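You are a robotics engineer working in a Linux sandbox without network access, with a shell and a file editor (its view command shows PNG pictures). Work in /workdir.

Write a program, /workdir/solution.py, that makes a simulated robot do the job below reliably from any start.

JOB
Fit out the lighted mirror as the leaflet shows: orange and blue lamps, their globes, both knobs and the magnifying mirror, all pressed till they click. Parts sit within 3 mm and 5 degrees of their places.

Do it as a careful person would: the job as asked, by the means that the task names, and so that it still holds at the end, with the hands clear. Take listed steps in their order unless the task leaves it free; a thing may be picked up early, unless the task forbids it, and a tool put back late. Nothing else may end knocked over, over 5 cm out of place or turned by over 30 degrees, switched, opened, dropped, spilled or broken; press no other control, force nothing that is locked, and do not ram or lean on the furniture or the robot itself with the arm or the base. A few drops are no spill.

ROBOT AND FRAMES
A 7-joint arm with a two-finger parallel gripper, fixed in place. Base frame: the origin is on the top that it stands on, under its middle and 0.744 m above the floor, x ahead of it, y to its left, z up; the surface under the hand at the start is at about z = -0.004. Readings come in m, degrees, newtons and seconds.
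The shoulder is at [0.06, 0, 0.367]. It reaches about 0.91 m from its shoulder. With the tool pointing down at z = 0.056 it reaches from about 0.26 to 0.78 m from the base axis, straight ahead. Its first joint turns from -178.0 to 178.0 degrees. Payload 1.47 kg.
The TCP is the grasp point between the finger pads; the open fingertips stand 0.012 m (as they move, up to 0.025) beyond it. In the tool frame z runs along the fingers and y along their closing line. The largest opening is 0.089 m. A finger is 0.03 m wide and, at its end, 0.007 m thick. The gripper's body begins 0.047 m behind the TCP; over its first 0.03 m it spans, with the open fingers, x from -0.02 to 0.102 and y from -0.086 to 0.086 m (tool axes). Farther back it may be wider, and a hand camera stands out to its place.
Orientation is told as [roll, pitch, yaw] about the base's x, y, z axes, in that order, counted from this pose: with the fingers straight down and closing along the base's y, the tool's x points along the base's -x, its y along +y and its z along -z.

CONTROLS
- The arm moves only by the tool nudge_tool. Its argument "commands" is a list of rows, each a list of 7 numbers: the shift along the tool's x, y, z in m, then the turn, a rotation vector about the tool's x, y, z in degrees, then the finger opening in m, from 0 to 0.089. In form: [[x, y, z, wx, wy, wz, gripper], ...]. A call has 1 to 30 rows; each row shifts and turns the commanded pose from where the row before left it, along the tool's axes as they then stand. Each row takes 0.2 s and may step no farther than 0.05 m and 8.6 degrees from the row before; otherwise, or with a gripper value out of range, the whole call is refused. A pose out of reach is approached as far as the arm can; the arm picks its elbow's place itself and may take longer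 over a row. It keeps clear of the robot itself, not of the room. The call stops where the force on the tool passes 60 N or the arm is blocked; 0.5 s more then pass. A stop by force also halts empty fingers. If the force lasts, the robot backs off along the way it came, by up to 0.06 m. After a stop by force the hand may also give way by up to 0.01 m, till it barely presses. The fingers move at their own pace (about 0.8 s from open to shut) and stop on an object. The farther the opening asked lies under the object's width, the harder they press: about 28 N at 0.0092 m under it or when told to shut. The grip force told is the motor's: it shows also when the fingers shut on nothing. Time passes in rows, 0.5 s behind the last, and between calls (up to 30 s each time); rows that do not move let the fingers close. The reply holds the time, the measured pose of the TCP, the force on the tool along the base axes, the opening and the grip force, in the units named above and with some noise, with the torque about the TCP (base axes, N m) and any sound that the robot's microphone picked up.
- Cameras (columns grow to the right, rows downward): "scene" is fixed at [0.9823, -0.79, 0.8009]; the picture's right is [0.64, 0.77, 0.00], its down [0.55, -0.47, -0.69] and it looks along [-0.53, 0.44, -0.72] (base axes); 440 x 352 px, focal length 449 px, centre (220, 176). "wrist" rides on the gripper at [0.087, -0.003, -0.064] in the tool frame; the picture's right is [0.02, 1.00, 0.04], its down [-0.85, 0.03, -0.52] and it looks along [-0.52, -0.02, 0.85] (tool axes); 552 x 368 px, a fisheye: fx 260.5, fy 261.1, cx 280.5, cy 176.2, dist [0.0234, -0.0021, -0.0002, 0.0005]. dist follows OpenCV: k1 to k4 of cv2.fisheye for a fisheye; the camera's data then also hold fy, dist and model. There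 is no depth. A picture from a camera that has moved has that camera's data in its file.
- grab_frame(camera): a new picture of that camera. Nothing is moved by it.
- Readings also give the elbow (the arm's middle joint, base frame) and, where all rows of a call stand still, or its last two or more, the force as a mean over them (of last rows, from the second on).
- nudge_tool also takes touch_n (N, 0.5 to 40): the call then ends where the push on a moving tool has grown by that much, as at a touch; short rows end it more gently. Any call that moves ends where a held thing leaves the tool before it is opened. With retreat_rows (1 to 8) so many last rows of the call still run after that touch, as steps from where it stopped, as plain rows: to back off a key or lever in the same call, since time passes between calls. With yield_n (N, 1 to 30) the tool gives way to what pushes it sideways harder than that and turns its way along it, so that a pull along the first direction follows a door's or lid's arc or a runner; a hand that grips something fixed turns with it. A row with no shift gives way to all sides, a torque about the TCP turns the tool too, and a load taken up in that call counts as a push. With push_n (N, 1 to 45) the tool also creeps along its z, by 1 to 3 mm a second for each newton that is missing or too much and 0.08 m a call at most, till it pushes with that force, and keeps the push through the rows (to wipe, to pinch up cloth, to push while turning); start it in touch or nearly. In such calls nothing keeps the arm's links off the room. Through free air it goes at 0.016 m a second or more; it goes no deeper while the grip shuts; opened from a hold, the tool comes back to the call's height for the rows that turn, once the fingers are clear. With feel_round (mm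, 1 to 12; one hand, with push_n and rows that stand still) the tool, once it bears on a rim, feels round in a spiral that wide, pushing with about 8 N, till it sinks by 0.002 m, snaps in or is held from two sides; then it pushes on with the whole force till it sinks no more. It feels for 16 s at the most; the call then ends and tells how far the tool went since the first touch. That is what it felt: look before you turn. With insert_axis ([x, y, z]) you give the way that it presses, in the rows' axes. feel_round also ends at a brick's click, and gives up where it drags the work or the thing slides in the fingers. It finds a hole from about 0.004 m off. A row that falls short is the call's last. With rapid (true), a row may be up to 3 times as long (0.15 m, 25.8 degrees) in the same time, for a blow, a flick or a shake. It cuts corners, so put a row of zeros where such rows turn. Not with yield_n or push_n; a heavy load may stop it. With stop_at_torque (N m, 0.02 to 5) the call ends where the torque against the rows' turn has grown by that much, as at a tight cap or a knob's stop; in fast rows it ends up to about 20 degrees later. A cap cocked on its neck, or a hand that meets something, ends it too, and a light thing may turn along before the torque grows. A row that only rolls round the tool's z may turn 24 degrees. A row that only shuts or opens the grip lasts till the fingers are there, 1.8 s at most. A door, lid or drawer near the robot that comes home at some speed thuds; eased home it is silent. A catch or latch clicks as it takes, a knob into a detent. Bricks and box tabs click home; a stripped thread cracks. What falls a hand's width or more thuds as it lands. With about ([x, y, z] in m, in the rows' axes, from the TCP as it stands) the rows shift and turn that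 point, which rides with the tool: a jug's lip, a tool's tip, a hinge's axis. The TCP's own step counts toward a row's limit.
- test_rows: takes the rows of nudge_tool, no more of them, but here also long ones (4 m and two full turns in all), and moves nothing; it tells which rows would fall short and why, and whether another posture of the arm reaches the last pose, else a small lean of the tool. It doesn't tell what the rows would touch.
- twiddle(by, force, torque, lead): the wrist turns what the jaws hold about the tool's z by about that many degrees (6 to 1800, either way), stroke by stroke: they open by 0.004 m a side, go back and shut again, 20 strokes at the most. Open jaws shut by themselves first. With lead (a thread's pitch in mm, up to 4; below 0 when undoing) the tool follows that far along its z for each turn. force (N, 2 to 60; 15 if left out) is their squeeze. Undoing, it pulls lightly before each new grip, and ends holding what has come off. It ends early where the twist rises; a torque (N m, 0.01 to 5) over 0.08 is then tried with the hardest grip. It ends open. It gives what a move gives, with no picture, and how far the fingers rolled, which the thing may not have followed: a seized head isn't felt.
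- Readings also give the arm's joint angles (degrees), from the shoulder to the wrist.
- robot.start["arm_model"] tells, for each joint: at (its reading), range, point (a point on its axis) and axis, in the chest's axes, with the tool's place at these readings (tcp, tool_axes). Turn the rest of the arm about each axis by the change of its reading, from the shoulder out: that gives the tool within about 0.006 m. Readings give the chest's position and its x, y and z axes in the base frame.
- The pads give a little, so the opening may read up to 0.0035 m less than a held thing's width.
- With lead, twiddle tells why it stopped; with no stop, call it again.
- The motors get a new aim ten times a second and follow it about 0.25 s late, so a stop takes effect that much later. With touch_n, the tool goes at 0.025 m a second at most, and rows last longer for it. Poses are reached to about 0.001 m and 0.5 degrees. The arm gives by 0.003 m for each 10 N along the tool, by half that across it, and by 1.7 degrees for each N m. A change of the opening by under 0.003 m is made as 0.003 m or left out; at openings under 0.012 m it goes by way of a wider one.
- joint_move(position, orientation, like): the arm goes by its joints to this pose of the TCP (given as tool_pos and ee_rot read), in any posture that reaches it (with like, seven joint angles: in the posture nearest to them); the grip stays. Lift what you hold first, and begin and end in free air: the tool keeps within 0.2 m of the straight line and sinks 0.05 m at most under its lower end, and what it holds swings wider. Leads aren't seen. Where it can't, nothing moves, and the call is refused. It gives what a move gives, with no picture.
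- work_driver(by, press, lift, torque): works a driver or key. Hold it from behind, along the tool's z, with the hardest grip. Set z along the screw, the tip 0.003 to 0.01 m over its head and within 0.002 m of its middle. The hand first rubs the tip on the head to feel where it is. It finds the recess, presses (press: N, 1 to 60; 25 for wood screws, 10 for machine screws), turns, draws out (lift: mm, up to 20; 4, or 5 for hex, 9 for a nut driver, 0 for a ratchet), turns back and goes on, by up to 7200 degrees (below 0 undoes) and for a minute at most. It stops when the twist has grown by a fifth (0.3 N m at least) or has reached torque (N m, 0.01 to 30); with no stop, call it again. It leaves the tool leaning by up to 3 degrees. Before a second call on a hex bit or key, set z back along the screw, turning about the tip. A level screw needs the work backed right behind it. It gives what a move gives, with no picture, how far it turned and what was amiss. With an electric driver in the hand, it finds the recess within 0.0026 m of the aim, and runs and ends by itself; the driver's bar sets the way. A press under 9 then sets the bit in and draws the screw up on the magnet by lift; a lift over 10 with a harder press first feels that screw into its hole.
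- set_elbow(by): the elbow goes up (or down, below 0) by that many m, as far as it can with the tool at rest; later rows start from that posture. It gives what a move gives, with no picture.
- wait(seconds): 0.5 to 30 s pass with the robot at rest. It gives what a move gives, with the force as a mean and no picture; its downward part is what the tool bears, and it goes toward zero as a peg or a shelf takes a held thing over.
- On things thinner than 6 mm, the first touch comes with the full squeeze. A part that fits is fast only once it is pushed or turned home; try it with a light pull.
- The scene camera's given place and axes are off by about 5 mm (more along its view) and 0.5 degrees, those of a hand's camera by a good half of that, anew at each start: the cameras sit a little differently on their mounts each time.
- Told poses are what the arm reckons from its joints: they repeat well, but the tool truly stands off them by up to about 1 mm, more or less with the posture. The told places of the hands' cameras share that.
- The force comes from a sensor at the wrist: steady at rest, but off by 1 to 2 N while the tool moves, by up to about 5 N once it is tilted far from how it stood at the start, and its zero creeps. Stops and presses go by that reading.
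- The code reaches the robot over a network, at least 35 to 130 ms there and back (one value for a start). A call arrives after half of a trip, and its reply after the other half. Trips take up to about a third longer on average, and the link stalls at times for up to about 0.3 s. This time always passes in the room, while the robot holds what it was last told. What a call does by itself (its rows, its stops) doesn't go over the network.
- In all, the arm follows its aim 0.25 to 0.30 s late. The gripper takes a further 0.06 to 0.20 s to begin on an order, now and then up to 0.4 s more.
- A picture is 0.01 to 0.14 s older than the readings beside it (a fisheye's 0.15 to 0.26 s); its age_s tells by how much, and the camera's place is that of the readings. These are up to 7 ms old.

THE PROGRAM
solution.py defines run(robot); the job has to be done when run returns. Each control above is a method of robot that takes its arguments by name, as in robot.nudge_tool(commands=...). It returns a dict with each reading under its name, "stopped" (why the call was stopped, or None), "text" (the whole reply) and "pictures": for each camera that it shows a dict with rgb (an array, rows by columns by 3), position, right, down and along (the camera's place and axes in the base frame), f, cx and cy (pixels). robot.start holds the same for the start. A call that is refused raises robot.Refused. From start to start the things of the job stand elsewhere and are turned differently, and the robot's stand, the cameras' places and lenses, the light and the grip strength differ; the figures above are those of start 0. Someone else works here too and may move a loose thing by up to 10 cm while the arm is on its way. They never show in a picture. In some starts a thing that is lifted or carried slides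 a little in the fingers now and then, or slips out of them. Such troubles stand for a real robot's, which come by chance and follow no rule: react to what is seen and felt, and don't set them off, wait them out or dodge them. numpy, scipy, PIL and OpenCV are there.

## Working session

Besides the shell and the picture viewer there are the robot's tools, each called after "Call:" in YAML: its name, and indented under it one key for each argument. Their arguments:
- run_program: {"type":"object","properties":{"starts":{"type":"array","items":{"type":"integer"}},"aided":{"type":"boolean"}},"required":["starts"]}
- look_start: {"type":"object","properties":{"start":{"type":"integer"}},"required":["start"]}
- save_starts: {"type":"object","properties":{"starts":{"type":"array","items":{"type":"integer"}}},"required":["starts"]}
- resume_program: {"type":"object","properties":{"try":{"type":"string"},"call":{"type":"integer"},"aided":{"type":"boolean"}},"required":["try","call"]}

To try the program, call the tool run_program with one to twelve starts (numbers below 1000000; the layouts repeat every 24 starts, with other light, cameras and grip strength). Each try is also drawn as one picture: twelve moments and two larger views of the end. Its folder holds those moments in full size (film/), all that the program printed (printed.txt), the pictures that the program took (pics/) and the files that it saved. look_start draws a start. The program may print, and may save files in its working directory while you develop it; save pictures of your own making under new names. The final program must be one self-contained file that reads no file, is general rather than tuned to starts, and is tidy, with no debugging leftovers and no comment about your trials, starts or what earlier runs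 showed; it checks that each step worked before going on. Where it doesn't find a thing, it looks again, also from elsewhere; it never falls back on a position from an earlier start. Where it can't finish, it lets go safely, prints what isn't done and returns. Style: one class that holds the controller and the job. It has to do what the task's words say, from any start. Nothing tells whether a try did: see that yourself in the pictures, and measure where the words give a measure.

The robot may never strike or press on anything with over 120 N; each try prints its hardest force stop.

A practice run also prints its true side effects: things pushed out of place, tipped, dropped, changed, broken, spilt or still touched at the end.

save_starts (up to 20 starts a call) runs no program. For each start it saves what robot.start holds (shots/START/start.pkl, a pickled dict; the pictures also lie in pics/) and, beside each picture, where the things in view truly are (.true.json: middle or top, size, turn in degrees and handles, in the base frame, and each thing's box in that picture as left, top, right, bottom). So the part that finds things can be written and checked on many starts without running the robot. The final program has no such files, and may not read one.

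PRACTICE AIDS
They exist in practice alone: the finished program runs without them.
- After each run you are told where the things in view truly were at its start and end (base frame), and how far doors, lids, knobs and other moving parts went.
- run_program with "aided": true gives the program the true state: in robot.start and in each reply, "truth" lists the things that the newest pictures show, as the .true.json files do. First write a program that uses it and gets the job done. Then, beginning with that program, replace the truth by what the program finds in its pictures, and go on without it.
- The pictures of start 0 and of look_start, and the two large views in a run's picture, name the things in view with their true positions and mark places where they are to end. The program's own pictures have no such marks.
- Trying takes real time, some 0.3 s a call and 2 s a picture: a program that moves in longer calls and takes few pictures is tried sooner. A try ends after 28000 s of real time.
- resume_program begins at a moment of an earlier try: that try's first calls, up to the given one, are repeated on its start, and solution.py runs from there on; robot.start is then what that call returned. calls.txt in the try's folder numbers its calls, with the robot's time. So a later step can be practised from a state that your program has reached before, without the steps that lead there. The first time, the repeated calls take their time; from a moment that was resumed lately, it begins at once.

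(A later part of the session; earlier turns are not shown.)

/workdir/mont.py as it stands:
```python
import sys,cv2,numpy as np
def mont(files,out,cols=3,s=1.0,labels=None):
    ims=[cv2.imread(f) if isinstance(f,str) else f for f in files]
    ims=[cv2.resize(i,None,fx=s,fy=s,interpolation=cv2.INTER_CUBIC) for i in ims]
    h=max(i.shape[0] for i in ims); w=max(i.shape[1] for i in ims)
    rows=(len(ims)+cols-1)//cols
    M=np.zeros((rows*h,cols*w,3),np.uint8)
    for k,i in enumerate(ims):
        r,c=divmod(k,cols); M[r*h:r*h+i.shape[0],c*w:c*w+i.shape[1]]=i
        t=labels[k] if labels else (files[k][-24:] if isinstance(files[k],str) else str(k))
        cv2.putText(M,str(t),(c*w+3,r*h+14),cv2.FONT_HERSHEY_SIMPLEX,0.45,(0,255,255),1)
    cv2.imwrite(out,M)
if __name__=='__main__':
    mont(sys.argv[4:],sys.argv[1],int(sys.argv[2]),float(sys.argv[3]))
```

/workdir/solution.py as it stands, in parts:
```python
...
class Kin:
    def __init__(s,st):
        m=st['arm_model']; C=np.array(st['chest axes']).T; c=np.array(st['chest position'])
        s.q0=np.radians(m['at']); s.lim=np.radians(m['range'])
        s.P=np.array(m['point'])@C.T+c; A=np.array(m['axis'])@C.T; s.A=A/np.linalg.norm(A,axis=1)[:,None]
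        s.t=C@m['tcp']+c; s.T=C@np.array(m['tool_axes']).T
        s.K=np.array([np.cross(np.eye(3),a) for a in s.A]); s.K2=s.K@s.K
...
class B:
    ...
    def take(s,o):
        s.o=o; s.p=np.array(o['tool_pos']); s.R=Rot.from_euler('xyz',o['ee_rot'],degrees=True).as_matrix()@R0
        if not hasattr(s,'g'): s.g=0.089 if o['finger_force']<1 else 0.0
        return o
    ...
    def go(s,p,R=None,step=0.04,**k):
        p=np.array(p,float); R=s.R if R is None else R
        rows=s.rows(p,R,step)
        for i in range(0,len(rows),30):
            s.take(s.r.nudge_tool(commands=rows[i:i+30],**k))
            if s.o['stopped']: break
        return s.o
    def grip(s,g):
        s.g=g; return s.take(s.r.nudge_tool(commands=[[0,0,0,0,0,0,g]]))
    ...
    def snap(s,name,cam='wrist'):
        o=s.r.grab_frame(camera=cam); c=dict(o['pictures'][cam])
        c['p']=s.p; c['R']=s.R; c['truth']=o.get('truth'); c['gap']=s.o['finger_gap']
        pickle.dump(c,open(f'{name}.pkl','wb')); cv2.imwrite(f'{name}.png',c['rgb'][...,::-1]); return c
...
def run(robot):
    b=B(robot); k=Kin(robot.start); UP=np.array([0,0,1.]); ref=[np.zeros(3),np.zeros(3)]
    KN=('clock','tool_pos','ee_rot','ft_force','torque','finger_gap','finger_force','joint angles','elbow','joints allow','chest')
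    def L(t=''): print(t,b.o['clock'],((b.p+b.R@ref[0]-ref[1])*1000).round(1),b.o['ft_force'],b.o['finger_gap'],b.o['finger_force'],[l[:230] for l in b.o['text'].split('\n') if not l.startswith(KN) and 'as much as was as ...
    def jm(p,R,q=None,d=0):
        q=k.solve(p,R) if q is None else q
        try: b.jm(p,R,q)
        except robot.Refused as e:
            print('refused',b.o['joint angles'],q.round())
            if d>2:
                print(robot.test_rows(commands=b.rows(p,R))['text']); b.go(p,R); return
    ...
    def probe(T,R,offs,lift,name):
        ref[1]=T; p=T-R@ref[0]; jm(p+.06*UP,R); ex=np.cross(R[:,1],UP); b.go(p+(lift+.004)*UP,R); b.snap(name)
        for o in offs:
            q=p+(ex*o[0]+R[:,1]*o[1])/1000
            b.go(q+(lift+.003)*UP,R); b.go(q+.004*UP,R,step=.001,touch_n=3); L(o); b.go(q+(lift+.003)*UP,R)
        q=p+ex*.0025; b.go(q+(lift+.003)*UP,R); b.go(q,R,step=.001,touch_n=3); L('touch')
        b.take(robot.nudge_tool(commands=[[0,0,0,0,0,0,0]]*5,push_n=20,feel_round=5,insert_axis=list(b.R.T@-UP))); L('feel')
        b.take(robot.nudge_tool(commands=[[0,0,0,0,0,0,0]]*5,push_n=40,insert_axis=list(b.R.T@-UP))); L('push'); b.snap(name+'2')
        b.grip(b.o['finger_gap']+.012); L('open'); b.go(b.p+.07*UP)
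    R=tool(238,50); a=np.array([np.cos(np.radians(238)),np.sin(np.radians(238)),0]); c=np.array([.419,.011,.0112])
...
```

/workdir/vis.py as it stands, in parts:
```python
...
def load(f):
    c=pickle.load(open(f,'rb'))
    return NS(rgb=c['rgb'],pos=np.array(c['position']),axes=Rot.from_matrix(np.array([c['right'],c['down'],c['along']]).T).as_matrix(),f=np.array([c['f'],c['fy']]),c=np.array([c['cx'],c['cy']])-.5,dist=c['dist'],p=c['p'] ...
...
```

Call:
run_program:
  starts: [0]
  aided: true

```text
start 0: the program ran to its end; ended at 240 s after 152 calls; force stops 0; side effects: none; picture: runs/011_start0/film.png
truly, at the start (base frame, m): mirror frame middle [0.489, -0.277, 0.022], turned 97.0 degrees; warm lamp middle [0.4, 0.088, 0.003], turned 161.0 degrees; lamp globe middle [0.641, -0.569, 0.025], turned -23.0 degrees; cool lamp middle [0.348, 0.087, 0.003], turned 11.0 degrees; lamp globe middle [0.642, -0.51, 0.025], turned -94.0 degrees; warm lamp middle [0.469, -0.111, 0.011], turned 85.0 degrees; lamp globe middle [0.354, -0.654, 0.014], turned 177.0 degrees; cool lamp middle [0.389, 0.06, 0.003], turned 104.0 degrees; lamp globe middle [0.398, -0.478, 0.025], turned 18.0 degrees; cool lamp middle [0.516, -0.094, 0.011], turned 179.0 degrees; lamp globe middle [0.228, -0.569, 0.017], turned 171.0 degrees; warm lamp middle [0.584, 0.034, 0.011], turned 84.0 degrees; lamp globe middle [0.483, -0.486, 0.025], turned -150.0 degrees; cool lamp middle [0.457, 0.1, 0.003], turned 141.0 degrees; lamp globe middle [0.327, -0.226, 0.025], turned 118.0 degrees; warm lamp middle [0.419, 0.011, 0.011], turned 148.0 degrees
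truly, at the end (base frame, m): mirror frame middle [0.492, -0.277, 0.022], turned 98.0 degrees; warm lamp middle [0.4, 0.088, 0.003], turned 161.0 degrees; lamp globe middle [0.641, -0.569, 0.025], turned -23.0 degrees; cool lamp middle [0.348, 0.087, 0.003], turned 11.0 degrees; lamp globe middle [0.643, -0.51, 0.025], turned -94.0 degrees; warm lamp middle [0.469, -0.111, 0.011], turned 85.0 degrees; lamp globe middle [0.354, -0.654, 0.014], turned 177.0 degrees; cool lamp middle [0.389, 0.06, 0.003], turned 104.0 degrees; lamp globe middle [0.398, -0.478, 0.025], turned 18.0 degrees; cool lamp middle [0.516, -0.094, 0.011], turned 179.0 degrees; lamp globe middle [0.228, -0.569, 0.017], turned 171.0 degrees; warm lamp middle [0.584, 0.034, 0.011], turned 84.0 degrees; lamp globe middle [0.521, -0.166, 0.052], turned -158.0 degrees; cool lamp middle [0.457, 0.1, 0.003], turned 141.0 degrees; lamp globe middle [0.328, -0.226, 0.025], turned 118.0 degrees; warm lamp middle [0.521, -0.165, 0.047], turned -77.0 degrees
(1, 0) 109.9 [-1.  -0.1  4.7] [2.2, 0.4, 0.1] 0.0367 27.6 []
(-1, 0) 114.1 [ 0.4 -0.2  3.1] [0.4, -0.3, 0.1] 0.0367 27.0 []
touch 118.4 [-1.6  0.2  6.6] [0.8, 0.0, 1.0] 0.0367 26.9 []
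feel 136.2 [ 2.4 -0.2 -0.6] [2.8, 3.3, 8.8] 0.036 25.4 ['mean force: [0.35, 0.36, 7.86]', 'the tool went since the first touch: [0.0033, 0.0001, -0.001]']
push 138.0 [ 4.4 -0.2 -8.3] [-6.5, 7.7, 32.3] 0.0352 24.1 ['mean force: [-5.67, 6.69, 28.76]']
open 139.8 [ 3.9 -0.2 -8.5] [0.3, -0.1, 0.3] 0.0473 0.2 ['mean force: [0.23, -0.01, 0.62]']
grip 149.3 [ -6.4 266.7 -35.3] [0.3, 0.0, 0.5] 0.0232 28.4 ['mean force: [0.25, 0.01, 0.33]']
(3, 0) 157.9 [-2.9 -0.1 10.3] [0.1, -0.3, 0.7] 0.0232 27.4 []
(-3, 0) 161.9 [3.6 0.4 8.8] [0.3, 0.2, 0.3] 0.0232 28.1 []
(2, 0) 165.4 [-1.6  0.1 10.4] [0.5, -0.2, 0.5] 0.0232 28.0 []
(-2, 0) 169.4 [2.7 0.3 9. ] [0.4, -0.2, 0.8] 0.0232 28.2 []
(1, 0) 173.2 [-0.4  0.  10.4] [0.3, 0.3, 1.0] 0.0232 28.0 []
(-1, 0) 177.0 [2.  0.3 9.9] [0.6, 0.4, 0.4] 0.0232 27.8 []
touch 180.7 [-1.7  0.  10.4] [0.4, -0.1, 0.6] 0.0232 27.9 []
feel 185.9 [ 4.3  0.8 -0.3] [0.1, 0.0, 1.3] 0.0232 27.3 ['mean force: [-0.59, 0.35, 8.08]', 'the tool went since the first touch: [0.0042, 0.0017, -0.0105]', 'stopped in row 5: it sank and bears again, or is held from two sides; the commanded pose is now the measured one']
push 187.6 [ 6.9  0.7 -4.7] [-14.7, 8.8, 35.2] 0.0227 27.8 ['mean force: [-11.95, 6.87, 25.76]']
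open 190.0 [ 6.7  0.7 -4.4] [-0.4, -0.1, -0.1] 0.0348 0.1 ['mean force: [-0.37, -0.07, 0.13]']
grip 199.8 [-215.8  176.3  -27.2] [0.2, -0.3, 0.3] 0.046 27.8 ['mean force: [0.08, -0.18, 0.42]']
(3, 0) 207.8 [-2.2  0.4 10. ] [0.4, -0.1, 0.6] 0.046 27.9 []
(-3, 0) 211.6 [3.  0.5 8.6] [-0.5, -0.3, 0.5] 0.046 28.0 []
(2, 0) 215.4 [-1.2  0.1  9.9] [0.0, 0.2, 0.5] 0.046 27.6 []
(-2, 0) 219.3 [1.6 0.2 7.9] [-0.3, 0.5, 0.2] 0.046 27.5 []
(1, 0) 223.2 [0.1 0.3 9.4] [1.7, 0.5, 1.3] 0.046 27.7 []
(-1, 0) 227.3 [1.6 0.4 7.8] [0.3, 1.3, -0.4] 0.046 27.8 []
touch 231.3 [-1.8 -0.3  9.9] [0.2, 0.1, 0.9] 0.046 27.6 []
feel 234.1 [ 1.9  0.4 -1.8] [0.3, -0.2, 0.2] 0.046 27.5 ['mean force: [-0.79, 0.98, 7.64]', 'the tool went since the first touch: [0.0025, 0.0014, -0.0118]', 'heard: snap', 'stopped in row 5: it sank and bears again, or is held from two sides; the commanded pose is now the measured one']
push 235.8 [ 5.7  0.7 -9.5] [-10.8, 5.4, 28.4] 0.0455 27.3 ['mean force: [-10.31, 4.64, 23.2]']
open 238.1 [ 5.4  0.8 -9.6] [0.0, -0.2, 0.0] 0.0573 0.2 ['mean force: [-0.14, 0.02, 0.11]']
```

```bash
cd /workdir; head -26 runs/011_start0/printed.txt | cut -c1-330; python3 mont.py v/a.png 3 1 runs/011_start0/{lamp,lamp2,globe,globe2,knob,knob2,mag,mag2,end}.png; python3 -c "
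import pickle
for n in 'lamp lamp2 globe globe2 knob knob2 mag mag2 end'.split():
    T=pickle.load(open(f'runs/011_start0/{n}.pkl','rb'))['truth']; print(n,[(t['name'],t['centre'],t['tilt'],t['foot_top_z']) for t in T if t['centre'][2]>.03 or 'frame' in t['name']])
"
```

```text
grip 12.1 [428.5  26.   11.9] [-0.8, 0.6, 1.3] 0.014 28.1 ['mean force: [-0.85, 0.55, 1.29]']
refused [-8.0, 8.8, -16.2, 154.3, 84.1, 52.0, -157.7] [-36.  39.   0.  99.  33.  71.  35.]
(3, 0) 23.5 [-0.1  2.8  7.9] [-0.8, 0.0, 2.9] 0.014 27.9 []
(-3, 0) 27.8 [ 0.5 -1.8  6.7] [-0.8, 0.2, 3.2] 0.014 27.7 []
(2, 0) 32.6 [0.8 0.7 6.6] [-0.7, 0.1, 2.1] 0.014 27.7 []
(-2, 0) 36.9 [ 0.5 -3.   7.7] [-0.8, 0.0, 2.6] 0.014 27.4 []
(0, 2) 41.2 [-1.  -0.5  6.8] [-0.2, 0.2, 2.7] 0.014 28.1 []
(0, -2) 45.5 [ 2.  -0.3  6.9] [-1.0, 0.4, 2.9] 0.014 27.8 []
(1, 0) 49.9 [0.  0.1 4.6] [0.3, -1.2, 2.9] 0.014 27.2 []
(-1, 0) 54.1 [ 0.2 -0.1  4.9] [-1.2, 0.0, 2.5] 0.0135 28.2 []
(0, 1) 58.8 [-0.6 -0.1  6. ] [-0.2, 0.2, 3.1] 0.0135 28.4 []
(0, -1) 63.2 [ 1.3 -0.3  6.8] [-1.3, 0.2, 2.8] 0.0135 28.0 []
touch 67.8 [-0.2  1.   6.2] [-0.8, -0.5, 2.5] 0.0135 27.9 []
feel 70.8 [-0.1  0.5 -2.1] [-0.2, -0.5, 3.7] 0.0135 28.3 ['mean force: [-2.73, -1.33, 11.23]', 'the tool went since the first touch: [0.0002, -0.0019, -0.0092]', 'heard: snap', 'stopped in row 5: it sank and bears again, or is held from two sides; the commanded pose is now the measured one']
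push 72.4 [ 0.3  0.4 -8.4] [-10.5, 2.6, 31.5] 0.0135 28.0 ['mean force: [-9.15, 2.21, 26.77]']
open 74.3 [ 0.2  0.4 -8.5] [-0.7, 0.0, 2.7] 0.0255 0.2 ['mean force: [-0.91, -0.09, 3.02]']
grip 84.0 [ -36.2 -320.8  -26.2] [-0.2, -0.3, 0.5] 0.0367 28.0 ['mean force: [-0.19, -0.33, 0.47]']
(3, 0) 93.4 [-2.4 -0.7  7.6] [0.0, -0.1, 0.5] 0.0367 27.7 []
(-3, 0) 97.2 [ 2.5 -0.9  7.7] [0.0, 0.0, 0.4] 0.0367 27.7 []
(2, 0) 101.7 [-1.4  0.5  7.2] [0.6, -0.1, 0.0] 0.0367 27.9 []
(-2, 0) 105.7 [ 1.4 -0.1  7.2] [0.1, -0.5, 0.4] 0.0367 27.0 []
(1, 0) 109.9 [-1.  -0.1  4.7] [2.2, 0.4, 0.1] 0.0367 27.6 []
(-1, 0) 114.1 [ 0.4 -0.2  3.1] [0.4, -0.3, 0.1] 0.0367 27.0 []
touch 118.4 [-1.6  0.2  6.6] [0.8, 0.0, 1.0] 0.0367 26.9 []
feel 136.2 [ 2.4 -0.2 -0.6] [2.8, 3.3, 8.8] 0.036 25.4 ['mean force: [0.35, 0.36, 7.86]', 'the tool went since the first touch: [0.0033, 0.0001, -0.001]']
push 138.0 [ 4.4 -0.2 -8.3] [-6.5, 7.7, 32.3] 0.0352 24.1 ['mean force: [-5.67, 6.69, 28.76]']
lamp [('mirror frame', [0.489, -0.277, 0.022], 0, [0.004, 0.041]), ('warm lamp', [0.519, -0.165, 0.062], 2, [0.044, 0.08])]
lamp2 [('mirror frame', [0.489, -0.277, 0.022], 0, [0.004, 0.041]), ('warm lamp', [0.519, -0.166, 0.047], 0, [0.029, 0.064])]
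globe [('mirror frame', [0.489, -0.277, 0.022], 0, [0.004, 0.041]), ('lamp globe', [0.519, -0.166, 0.065], 0, [0.044, 0.086]), ('warm lamp', [0.519, -0.166, 0.047], 0, [0.029, 0.064])]
globe2 [('mirror frame', [0.492, -0.277, 0.022], 0, [0.004, 0.041]), ('lamp globe', [0.522, -0.166, 0.052], 0, [0.031, 0.073]), ('warm lamp', [0.522, -0.165, 0.047], 0, [0.029, 0.064])]
knob [('mirror frame', [0.492, -0.277, 0.022], 0, [0.004, 0.041]), ('lamp globe', [0.521, -0.166, 0.052], 0, [0.031, 0.073]), ('warm lamp', [0.521, -0.165, 0.047], 0, [0.029, 0.064])]
knob2 [('mirror frame', [0.492, -0.277, 0.022], 0, [0.004, 0.041]), ('lamp globe', [0.521, -0.166, 0.052], 0, [0.031, 0.073]), ('warm lamp', [0.522, -0.165, 0.047], 0, [0.029, 0.064])]
mag [('mirror frame', [0.492, -0.277, 0.022], 0, [0.004, 0.041]), ('lamp globe', [0.521, -0.166, 0.052], 0, [0.031, 0.073]), ('warm lamp', [0.522, -0.165, 0.047], 0, [0.029, 0.064])]
mag2 [('mirror frame', [0.492, -0.277, 0.022], 0, [0.004, 0.041]), ('lamp globe', [0.521, -0.166, 0.052], 0, [0.031, 0.073]), ('warm lamp', [0.522, -0.165, 0.047], 0, [0.029, 0.064])]
end [('mirror frame', [0.492, -0.277, 0.022], 0, [0.004, 0.041]), ('lamp globe', [0.521, -0.166, 0.052], 0, [0.031, 0.073]), ('warm lamp', [0.521, -0.165, 0.047], 0, [0.029, 0.064])]
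```

View /workdir/v/a.png

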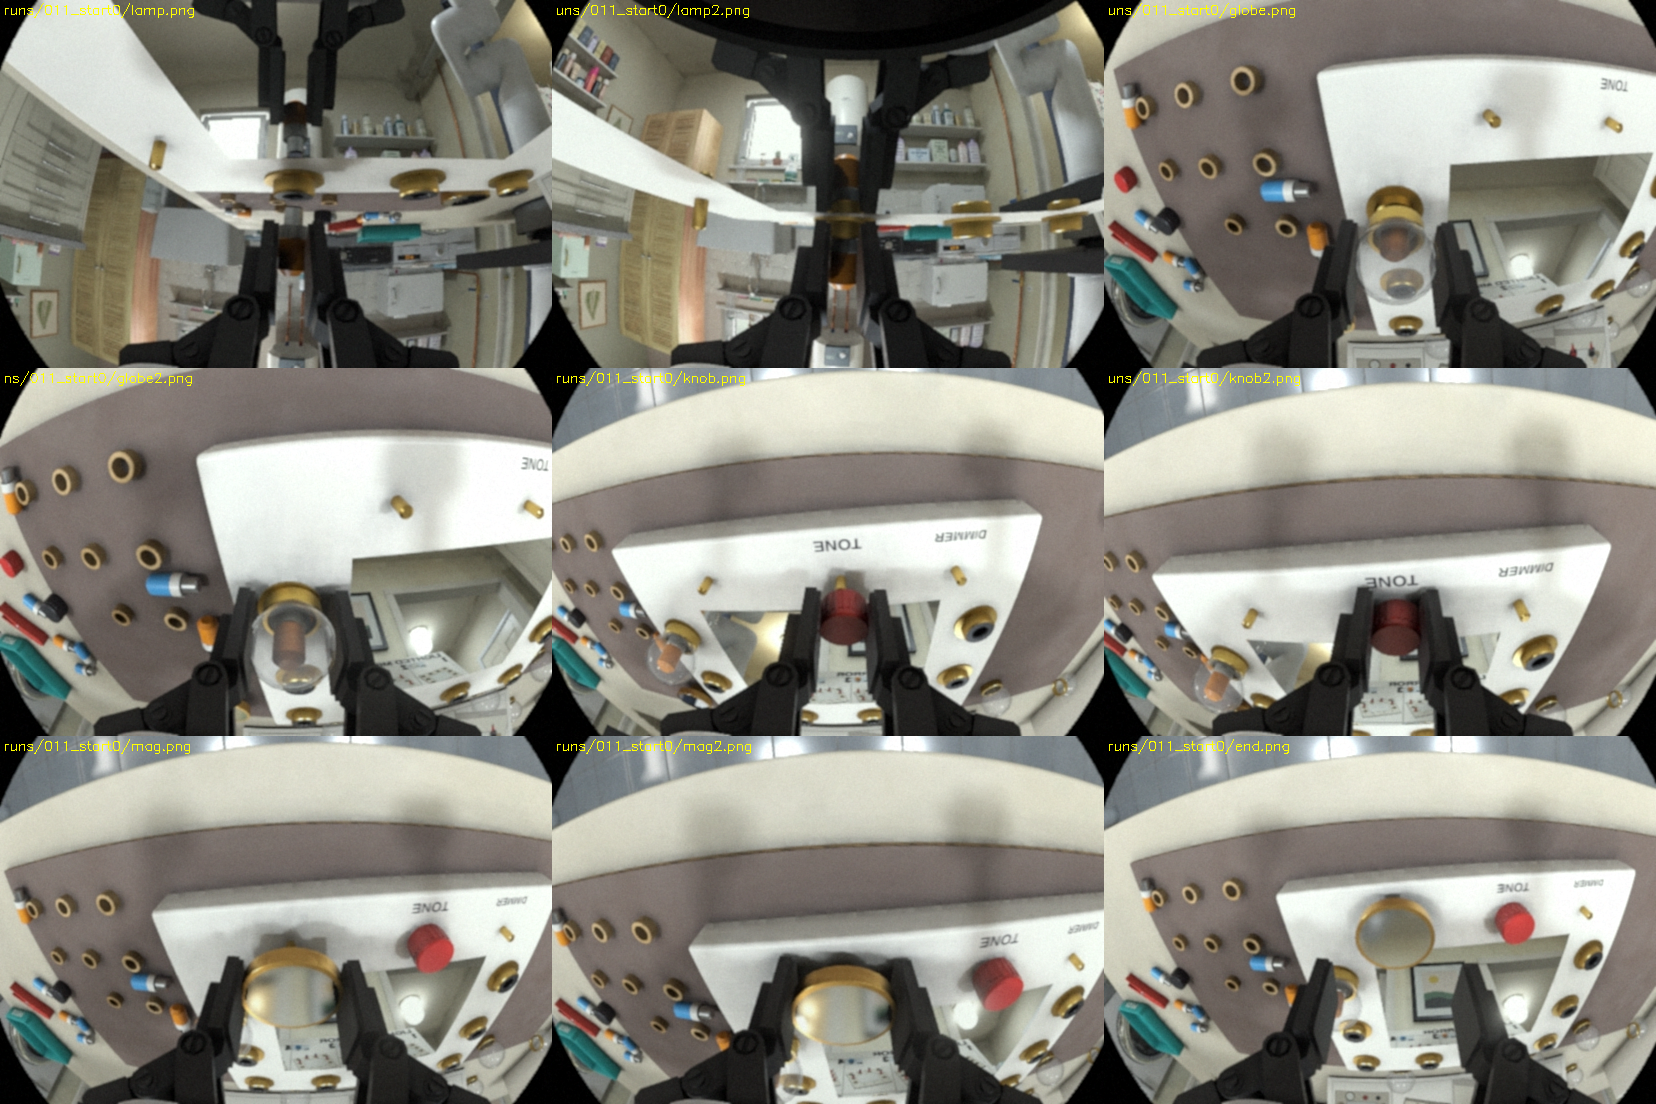

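```bash
cd /workdir; python3 - <<'E'
import pickle
for n in ('lamp','lamp2'):
    c=pickle.load(open(f'runs/011_start0/{n}.pkl','rb')); print(c['position'],c['p'],c['along'])
s=open('solution.py').read()
s=s.replace("s.o=o; s.p","s.o=o; 'heard' in o and print('   HEARD',o['heard'],o['clock']); s.p")
a=s.index("        for o in offs:"); z=s.index("        b.grip(b.o['finger_gap']+.012)")
s=s[:a]+"""        b.go(p-.003*UP,R,step=.001,touch_n=3); L('touch')
        def step(d,n=1): b.take(robot.nudge_tool(commands=[[*map(float,b.R.T@UP*d),0,0,0,0]]*n+[[0]*7]*2))
        for i in range(14):
            step(-.0015); L('step')
            if b.o['ft_force'][2]>30: break
        b.snap(name+'2')
        for i in range(9):
            step(.002); L('pull')
            if b.o['ft_force'][2]<-4: break
"""+s[z:]
s=s.replace("'chest')","'chest','mean')")
open('solution.py','w').write(s)
E
```

```text
[ 0.5228 -0.295   0.0744] [ 0.5195 -0.1877  0.082 ] [ 0.0217  0.9467 -0.3215]
[ 0.5263 -0.2966  0.0446] [ 0.5199 -0.1892  0.059 ] [-0.0033  0.9652 -0.2615]
```

Call:
run_program:
  starts: [0]
  aided: true

```text
start 0: the program ran to its end; ended at 193 s after 141 calls; force stops 0; side effects: none; picture: runs/012_start0/film.png
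truly, at the start (base frame, m): mirror frame middle [0.489, -0.277, 0.022], turned 97.0 degrees; warm lamp middle [0.4, 0.088, 0.003], turned 161.0 degrees; lamp globe middle [0.641, -0.569, 0.025], turned -23.0 degrees; cool lamp middle [0.348, 0.087, 0.003], turned 11.0 degrees; lamp globe middle [0.642, -0.51, 0.025], turned -94.0 degrees; warm lamp middle [0.469, -0.111, 0.011], turned 85.0 degrees; lamp globe middle [0.354, -0.654, 0.014], turned 177.0 degrees; cool lamp middle [0.389, 0.06, 0.003], turned 104.0 degrees; lamp globe middle [0.398, -0.478, 0.025], turned 18.0 degrees; cool lamp middle [0.516, -0.094, 0.011], turned 179.0 degrees; lamp globe middle [0.228, -0.569, 0.017], turned 171.0 degrees; warm lamp middle [0.584, 0.034, 0.011], turned 84.0 degrees; lamp globe middle [0.483, -0.486, 0.025], turned -150.0 degrees; cool lamp middle [0.457, 0.1, 0.003], turned 141.0 degrees; lamp globe middle [0.327, -0.226, 0.025], turned 118.0 degrees; warm lamp middle [0.419, 0.011, 0.011], turned 148.0 degrees
truly, at the end (base frame, m): mirror frame middle [0.489, -0.277, 0.022], turned 97.0 degrees; warm lamp middle [0.4, 0.088, 0.003], turned 161.0 degrees; lamp globe middle [0.641, -0.569, 0.025], turned -23.0 degrees; cool lamp middle [0.348, 0.087, 0.003], turned 11.0 degrees; lamp globe middle [0.643, -0.51, 0.025], turned -95.0 degrees; warm lamp middle [0.47, -0.111, 0.011], turned 85.0 degrees; lamp globe middle [0.354, -0.654, 0.014], turned 177.0 degrees; cool lamp middle [0.389, 0.06, 0.003], turned 104.0 degrees; lamp globe middle [0.399, -0.478, 0.025], turned 18.0 degrees; cool lamp middle [0.517, -0.095, 0.011], turned 179.0 degrees; lamp globe middle [0.228, -0.569, 0.017], turned 171.0 degrees; warm lamp middle [0.585, 0.034, 0.011],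 turned 84.0 degrees; lamp globe middle [0.518, -0.166, 0.052], turned -157.0 degrees; cool lamp middle [0.457, 0.1, 0.003], turned 141.0 degrees; lamp globe middle [0.328, -0.226, 0.025], turned 118.0 degrees; warm lamp middle [0.519, -0.165, 0.047], turned -78.0 degrees
5 -1.   8.5] [-5.5, 5.9, 18.4] 0.0232 27.7 []
step 126.9 [ 0.8 -1.1  8.4] [-6.6, 6.5, 20.3] 0.0232 27.8 []
step 128.1 [ 1.1 -1.1  8.2] [-7.1, 6.2, 22.8] 0.0232 28.6 []
step 129.4 [ 1.4 -1.2  8. ] [-7.7, 6.6, 24.6] 0.0232 27.9 []
step 130.7 [ 1.5 -1.3  7.9] [-9.2, 7.6, 27.2] 0.0232 29.0 []
step 132.0 [ 1.8 -1.5  7.9] [-9.7, 7.5, 29.9] 0.0232 27.6 []
step 133.2 [ 2.  -1.6  7.8] [-10.5, 8.1, 31.6] 0.0232 27.6 []
pull 134.7 [ 2.1 -1.7  7.8] [-8.8, 7.1, 28.0] 0.0232 27.7 []
pull 135.9 [ 2.2 -1.8  7.7] [-6.7, 6.0, 24.1] 0.0232 27.7 []
pull 137.2 [ 2.4 -1.8  7.7] [-4.8, 4.8, 20.3] 0.0232 27.6 []
pull 138.6 [ 1.5 -1.4 -0.3] [3.5, -0.1, 2.9] 0.0232 27.8 []
pull 139.8 [ 1.4 -1.4 -0.2] [5.4, -0.9, -0.8] 0.0232 27.6 []
pull 141.1 [ 0.6 -1.1  1.6] [5.0, -0.6, -1.0] 0.0232 27.9 []
pull 142.3 [ 0.2 -1.3  3.3] [3.8, 0.2, -0.9] 0.0232 27.9 []
pull 143.6 [ 0.1 -1.4  5.3] [2.8, -0.3, -0.7] 0.0232 28.1 []
pull 144.9 [-0.1 -1.2  7. ] [3.3, -0.2, -0.6] 0.0232 27.6 []
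open 146.3 [-1.1 -1.   7.7] [0.0, 0.1, 0.5] 0.0348 0.1 []
grip 155.8 [-215.5  175.9  -26.3] [0.2, 0.0, 0.4] 0.046 27.8 []
touch 163.4 [-0.7 -0.8  9.1] [-0.3, -0.6, 1.0] 0.046 27.6 []
step 164.7 [-0.5 -0.7  9.3] [-2.4, -0.8, 3.7] 0.046 27.5 []
step 166.0 [-0.9 -0.5  5.6] [-1.6, -2.4, -0.3] 0.046 27.3 []
step 167.2 [-0.9 -0.8  4.7] [-1.9, -2.2, 0.2] 0.046 27.6 []
step 168.5 [-0.8 -0.8  3.7] [-1.7, -2.2, 0.2] 0.046 27.5 []
step 169.8 [-0.9 -0.6  1.9] [-1.7, -2.3, 0.6] 0.046 27.3 []
step 171.0 [-0.8 -0.5  0.5] [-1.5, -2.1, 0.2] 0.046 27.4 []
step 172.3 [-0.8 -0.5  0.2] [-3.5, -1.2, 3.9] 0.046 27.1 []
step 173.6 [-0.8 -0.6  0.2] [-4.9, -0.7, 6.2] 0.046 28.5 []
step 174.8 [-0.7 -0.6  0.1] [-6.0, -0.5, 8.4] 0.046 27.7 []
step 176.1 [-0.7 -1.   0. ] [-7.8, 0.2, 12.2] 0.046 28.1 []
   HEARD snap 177.4
step 177.4 [-0.8 -0.9 -0.9] [-9.1, 0.7, 13.6] 0.046 28.6 ['heard: snap']
step 178.7 [-0.7 -1.  -0.9] [-10.6, 1.3, 17.2] 0.046 27.8 []
step 179.9 [-0.5 -1.  -0.9] [-11.6, 1.8, 19.1] 0.046 27.5 []
step 181.2 [-0.4 -1.  -0.9] [-13.8, 2.7, 23.5] 0.046 28.1 []
pull 182.6 [-0.3 -1.2 -0.8] [-11.7, 1.9, 19.3] 0.046 27.9 []
pull 183.9 [-0.2 -1.2 -0.8] [-7.6, 0.0, 14.1] 0.046 27.6 []
pull 185.2 [-0.1 -1.1 -0.8] [-5.4, -0.9, 9.7] 0.046 27.2 []
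pull 186.5 [-0.1 -1.1 -0.7] [-3.4, -1.9, 5.7] 0.046 27.8 []
pull 187.8 [-0.1 -1.1 -0.7] [-1.2, -2.7, 1.6] 0.046 27.6 []
pull 189.1 [ 0.  -1.  -0.7] [1.0, -3.5, -2.6] 0.046 27.9 []
pull 190.3 [-0.9  0.4 -0.8] [0.6, -3.1, -5.1] 0.046 27.7 []
open 192.0 [-0.8  0.4 -0.8] [0.1, -0.5, 0.0] 0.0575 0.1 []
```

```bash
cd /workdir; cat runs/012_start0/printed.txt | cut -c1-100 | head -60
```

```text
grip 12.1 [428.1  26.1  11.7] [-1.3, 0.2, 2.0] 0.014 28.1 []
refused [-5.7, 8.7, -18.6, 154.3, 84.1, 52.0, -157.6] [-36.  39.   0.  99.  33.  71.  35.]
touch 23.3 [ 0.6 -0.5  4.7] [-0.3, 0.3, 2.2] 0.014 28.0 []
step 24.6 [ 0.5 -0.6  3.6] [1.6, -0.8, 2.1] 0.014 28.6 []
step 25.9 [ 0.3 -0.   1.3] [0.3, 0.0, 2.2] 0.014 28.2 []
step 27.1 [ 0.5 -0.5  0.5] [-0.5, -0.1, 2.6] 0.014 27.9 []
step 28.4 [ 0.6 -0.5 -0.4] [-0.7, 0.1, 4.8] 0.014 27.9 []
step 29.7 [ 0.6 -0.4 -0.5] [-0.5, -0.2, 6.8] 0.014 28.3 []
step 30.9 [ 0.9 -0.7 -0.6] [-2.3, 1.2, 11.2] 0.014 27.7 []
step 32.2 [ 0.9 -0.7 -0.7] [-3.2, 0.6, 13.6] 0.014 28.0 []
step 33.5 [ 1.  -0.7 -0.7] [-4.2, 0.9, 15.8] 0.014 27.8 []
   HEARD snap 34.7
step 34.7 [ 0.9 -0.5 -1.6] [-4.9, 1.8, 17.9] 0.014 28.4 ['heard: snap']
step 36.0 [ 1.  -0.5 -1.6] [-6.4, 1.4, 20.6] 0.014 27.9 []
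step 37.2 [ 1.1 -0.5 -1.6] [-7.4, 2.7, 25.0] 0.014 27.8 []
step 38.5 [ 1.2 -0.5 -1.6] [-8.4, 3.2, 27.6] 0.014 27.9 []
step 39.8 [ 1.1 -0.6 -2.4] [-9.3, 3.5, 30.8] 0.014 27.9 []
pull 41.2 [ 1.1 -0.7 -2.5] [-7.6, 3.1, 25.6] 0.014 27.9 []
pull 42.5 [ 1.2 -0.7 -2.6] [-5.4, 2.4, 20.8] 0.014 27.7 []
pull 43.7 [ 1.2 -0.7 -2.6] [-3.4, 1.9, 16.1] 0.014 27.7 []
pull 45.0 [ 1.1 -0.8 -2.7] [-1.4, 1.3, 11.6] 0.014 28.2 []
pull 46.3 [ 1.1 -0.8 -2.6] [-0.1, 0.9, 7.3] 0.014 28.4 []
pull 47.5 [ 1.1 -0.9 -2.5] [1.7, -0.9, 2.3] 0.014 27.7 []
pull 48.9 [ 0.2 -0.6 -2.7] [1.8, -0.7, -1.7] 0.0135 27.6 []
pull 50.1 [-0.8 -0.4 -1.1] [-2.1, -0.9, -5.4] 0.0135 27.3 []
open 51.8 [-0.5 -0.5 -0.9] [-0.8, 0.0, 2.4] 0.0255 0.1 []
grip 61.5 [ -36.4 -320.1  -27.6] [0.0, -0.3, 0.4] 0.0367 27.6 []
touch 72.4 [-0.1 -0.1 -1.5] [0.1, 0.3, 0.5] 0.0367 27.4 []
step 73.7 [-0.1 -0.1 -1.5] [-0.9, 0.5, 3.0] 0.0367 27.8 []
step 75.0 [ 0.  -0.1 -1.5] [-3.3, 1.6, 8.1] 0.0367 28.0 []
step 76.3 [ 0.   0.  -1.5] [-4.5, 1.4, 10.7] 0.0367 27.2 []
step 77.5 [ 0.1 -0.  -1.5] [-6.2, 2.6, 14.4] 0.0367 28.0 []
step 78.8 [ 0.2 -0.  -1.6] [-7.3, 3.0, 16.9] 0.0367 28.0 []
step 80.1 [ 0.5 -0.1 -1.6] [-9.4, 3.6, 21.2] 0.0367 27.5 []
step 81.4 [ 0.3 -0.1 -1.6] [-10.5, 3.9, 23.5] 0.0367 27.8 []
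step 82.7 [ 1.6  0.1 -4.4] [-7.6, 3.3, 21.5] 0.0355 24.5 []
step 84.0 [ 1.8  0.1 -4.5] [-7.4, 4.4, 22.4] 0.0355 24.1 []
step 85.2 [ 1.9  0.  -4.5] [-8.3, 3.3, 25.3] 0.0355 24.4 []
step 86.5 [ 2.  -0.  -4.6] [-9.5, 4.0, 28.2] 0.0355 24.5 []
step 87.8 [ 2.2 -0.  -4.6] [-11.7, 4.7, 32.7] 0.0355 24.5 []
pull 89.2 [ 2.4 -0.  -4.6] [-9.7, 3.6, 28.1] 0.0355 24.5 []
pull 90.5 [ 2.5 -0.  -4.6] [-7.9, 2.9, 23.8] 0.0355 24.5 []
pull 91.8 [ 2.6 -0.  -4.7] [-5.3, 2.2, 18.6] 0.0355 24.3 []
pull 93.1 [ 2.6 -0.1 -4.7] [-1.3, 2.8, 13.5] 0.0355 24.0 []
pull 94.4 [ 2.7 -0.2 -4.6] [-1.0, 1.0, 9.2] 0.0355 24.0 []
pull 95.6 [ 2.5 -0.1 -4.6] [0.8, 0.1, 5.2] 0.0355 24.2 []
pull 96.9 [ 1.5 -0.2 -4.5] [3.0, 0.0, 1.9] 0.0355 23.8 []
pull 98.2 [ 1.4  0.4 -3.6] [3.5, 0.1, -0.3] 0.0355 24.2 []
pull 99.4 [ 0.8  0.6 -2. ] [2.3, 0.5, -0.1] 0.0355 24.1 []
open 100.5 [-0.2 -0.4 -1.8] [-0.2, -0.3, 0.5] 0.0473 0.1 []
grip 108.5 [ -6.5 266.7 -35.5] [-0.1, -0.3, 0.5] 0.0232 27.9 []
touch 116.8 [-0.2 -0.4  8.8] [0.2, 0.3, 1.1] 0.0232 27.4 []
step 118.0 [-0.1 -0.6  8.8] [1.0, 2.0, 3.1] 0.0232 28.5 []
step 119.3 [ 0.2 -0.8  8.7] [-0.1, 3.0, 6.2] 0.0232 28.3 []
step 120.5 [ 0.2 -0.8  8.7] [0.0, 2.7, 7.5] 0.0232 28.0 []
step 121.8 [ 0.3 -0.8  8.6] [-1.9, 3.9, 11.3] 0.0232 28.1 []
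step 123.1 [ 0.3 -0.8  8.6] [-3.1, 4.3, 13.2] 0.0232 27.5 []
step 124.3 [ 0.3 -0.8  8.6] [-5.0, 5.5, 16.9] 0.0232 27.8 []
step 125.6 [ 0.5 -1.   8.5] [-5.5, 5.9, 18.4] 0.0232 27.7 []
step 126.9 [ 0.8 -1.1  8.4] [-6.6, 6.5, 20.3] 0.0232 27.8 []
```

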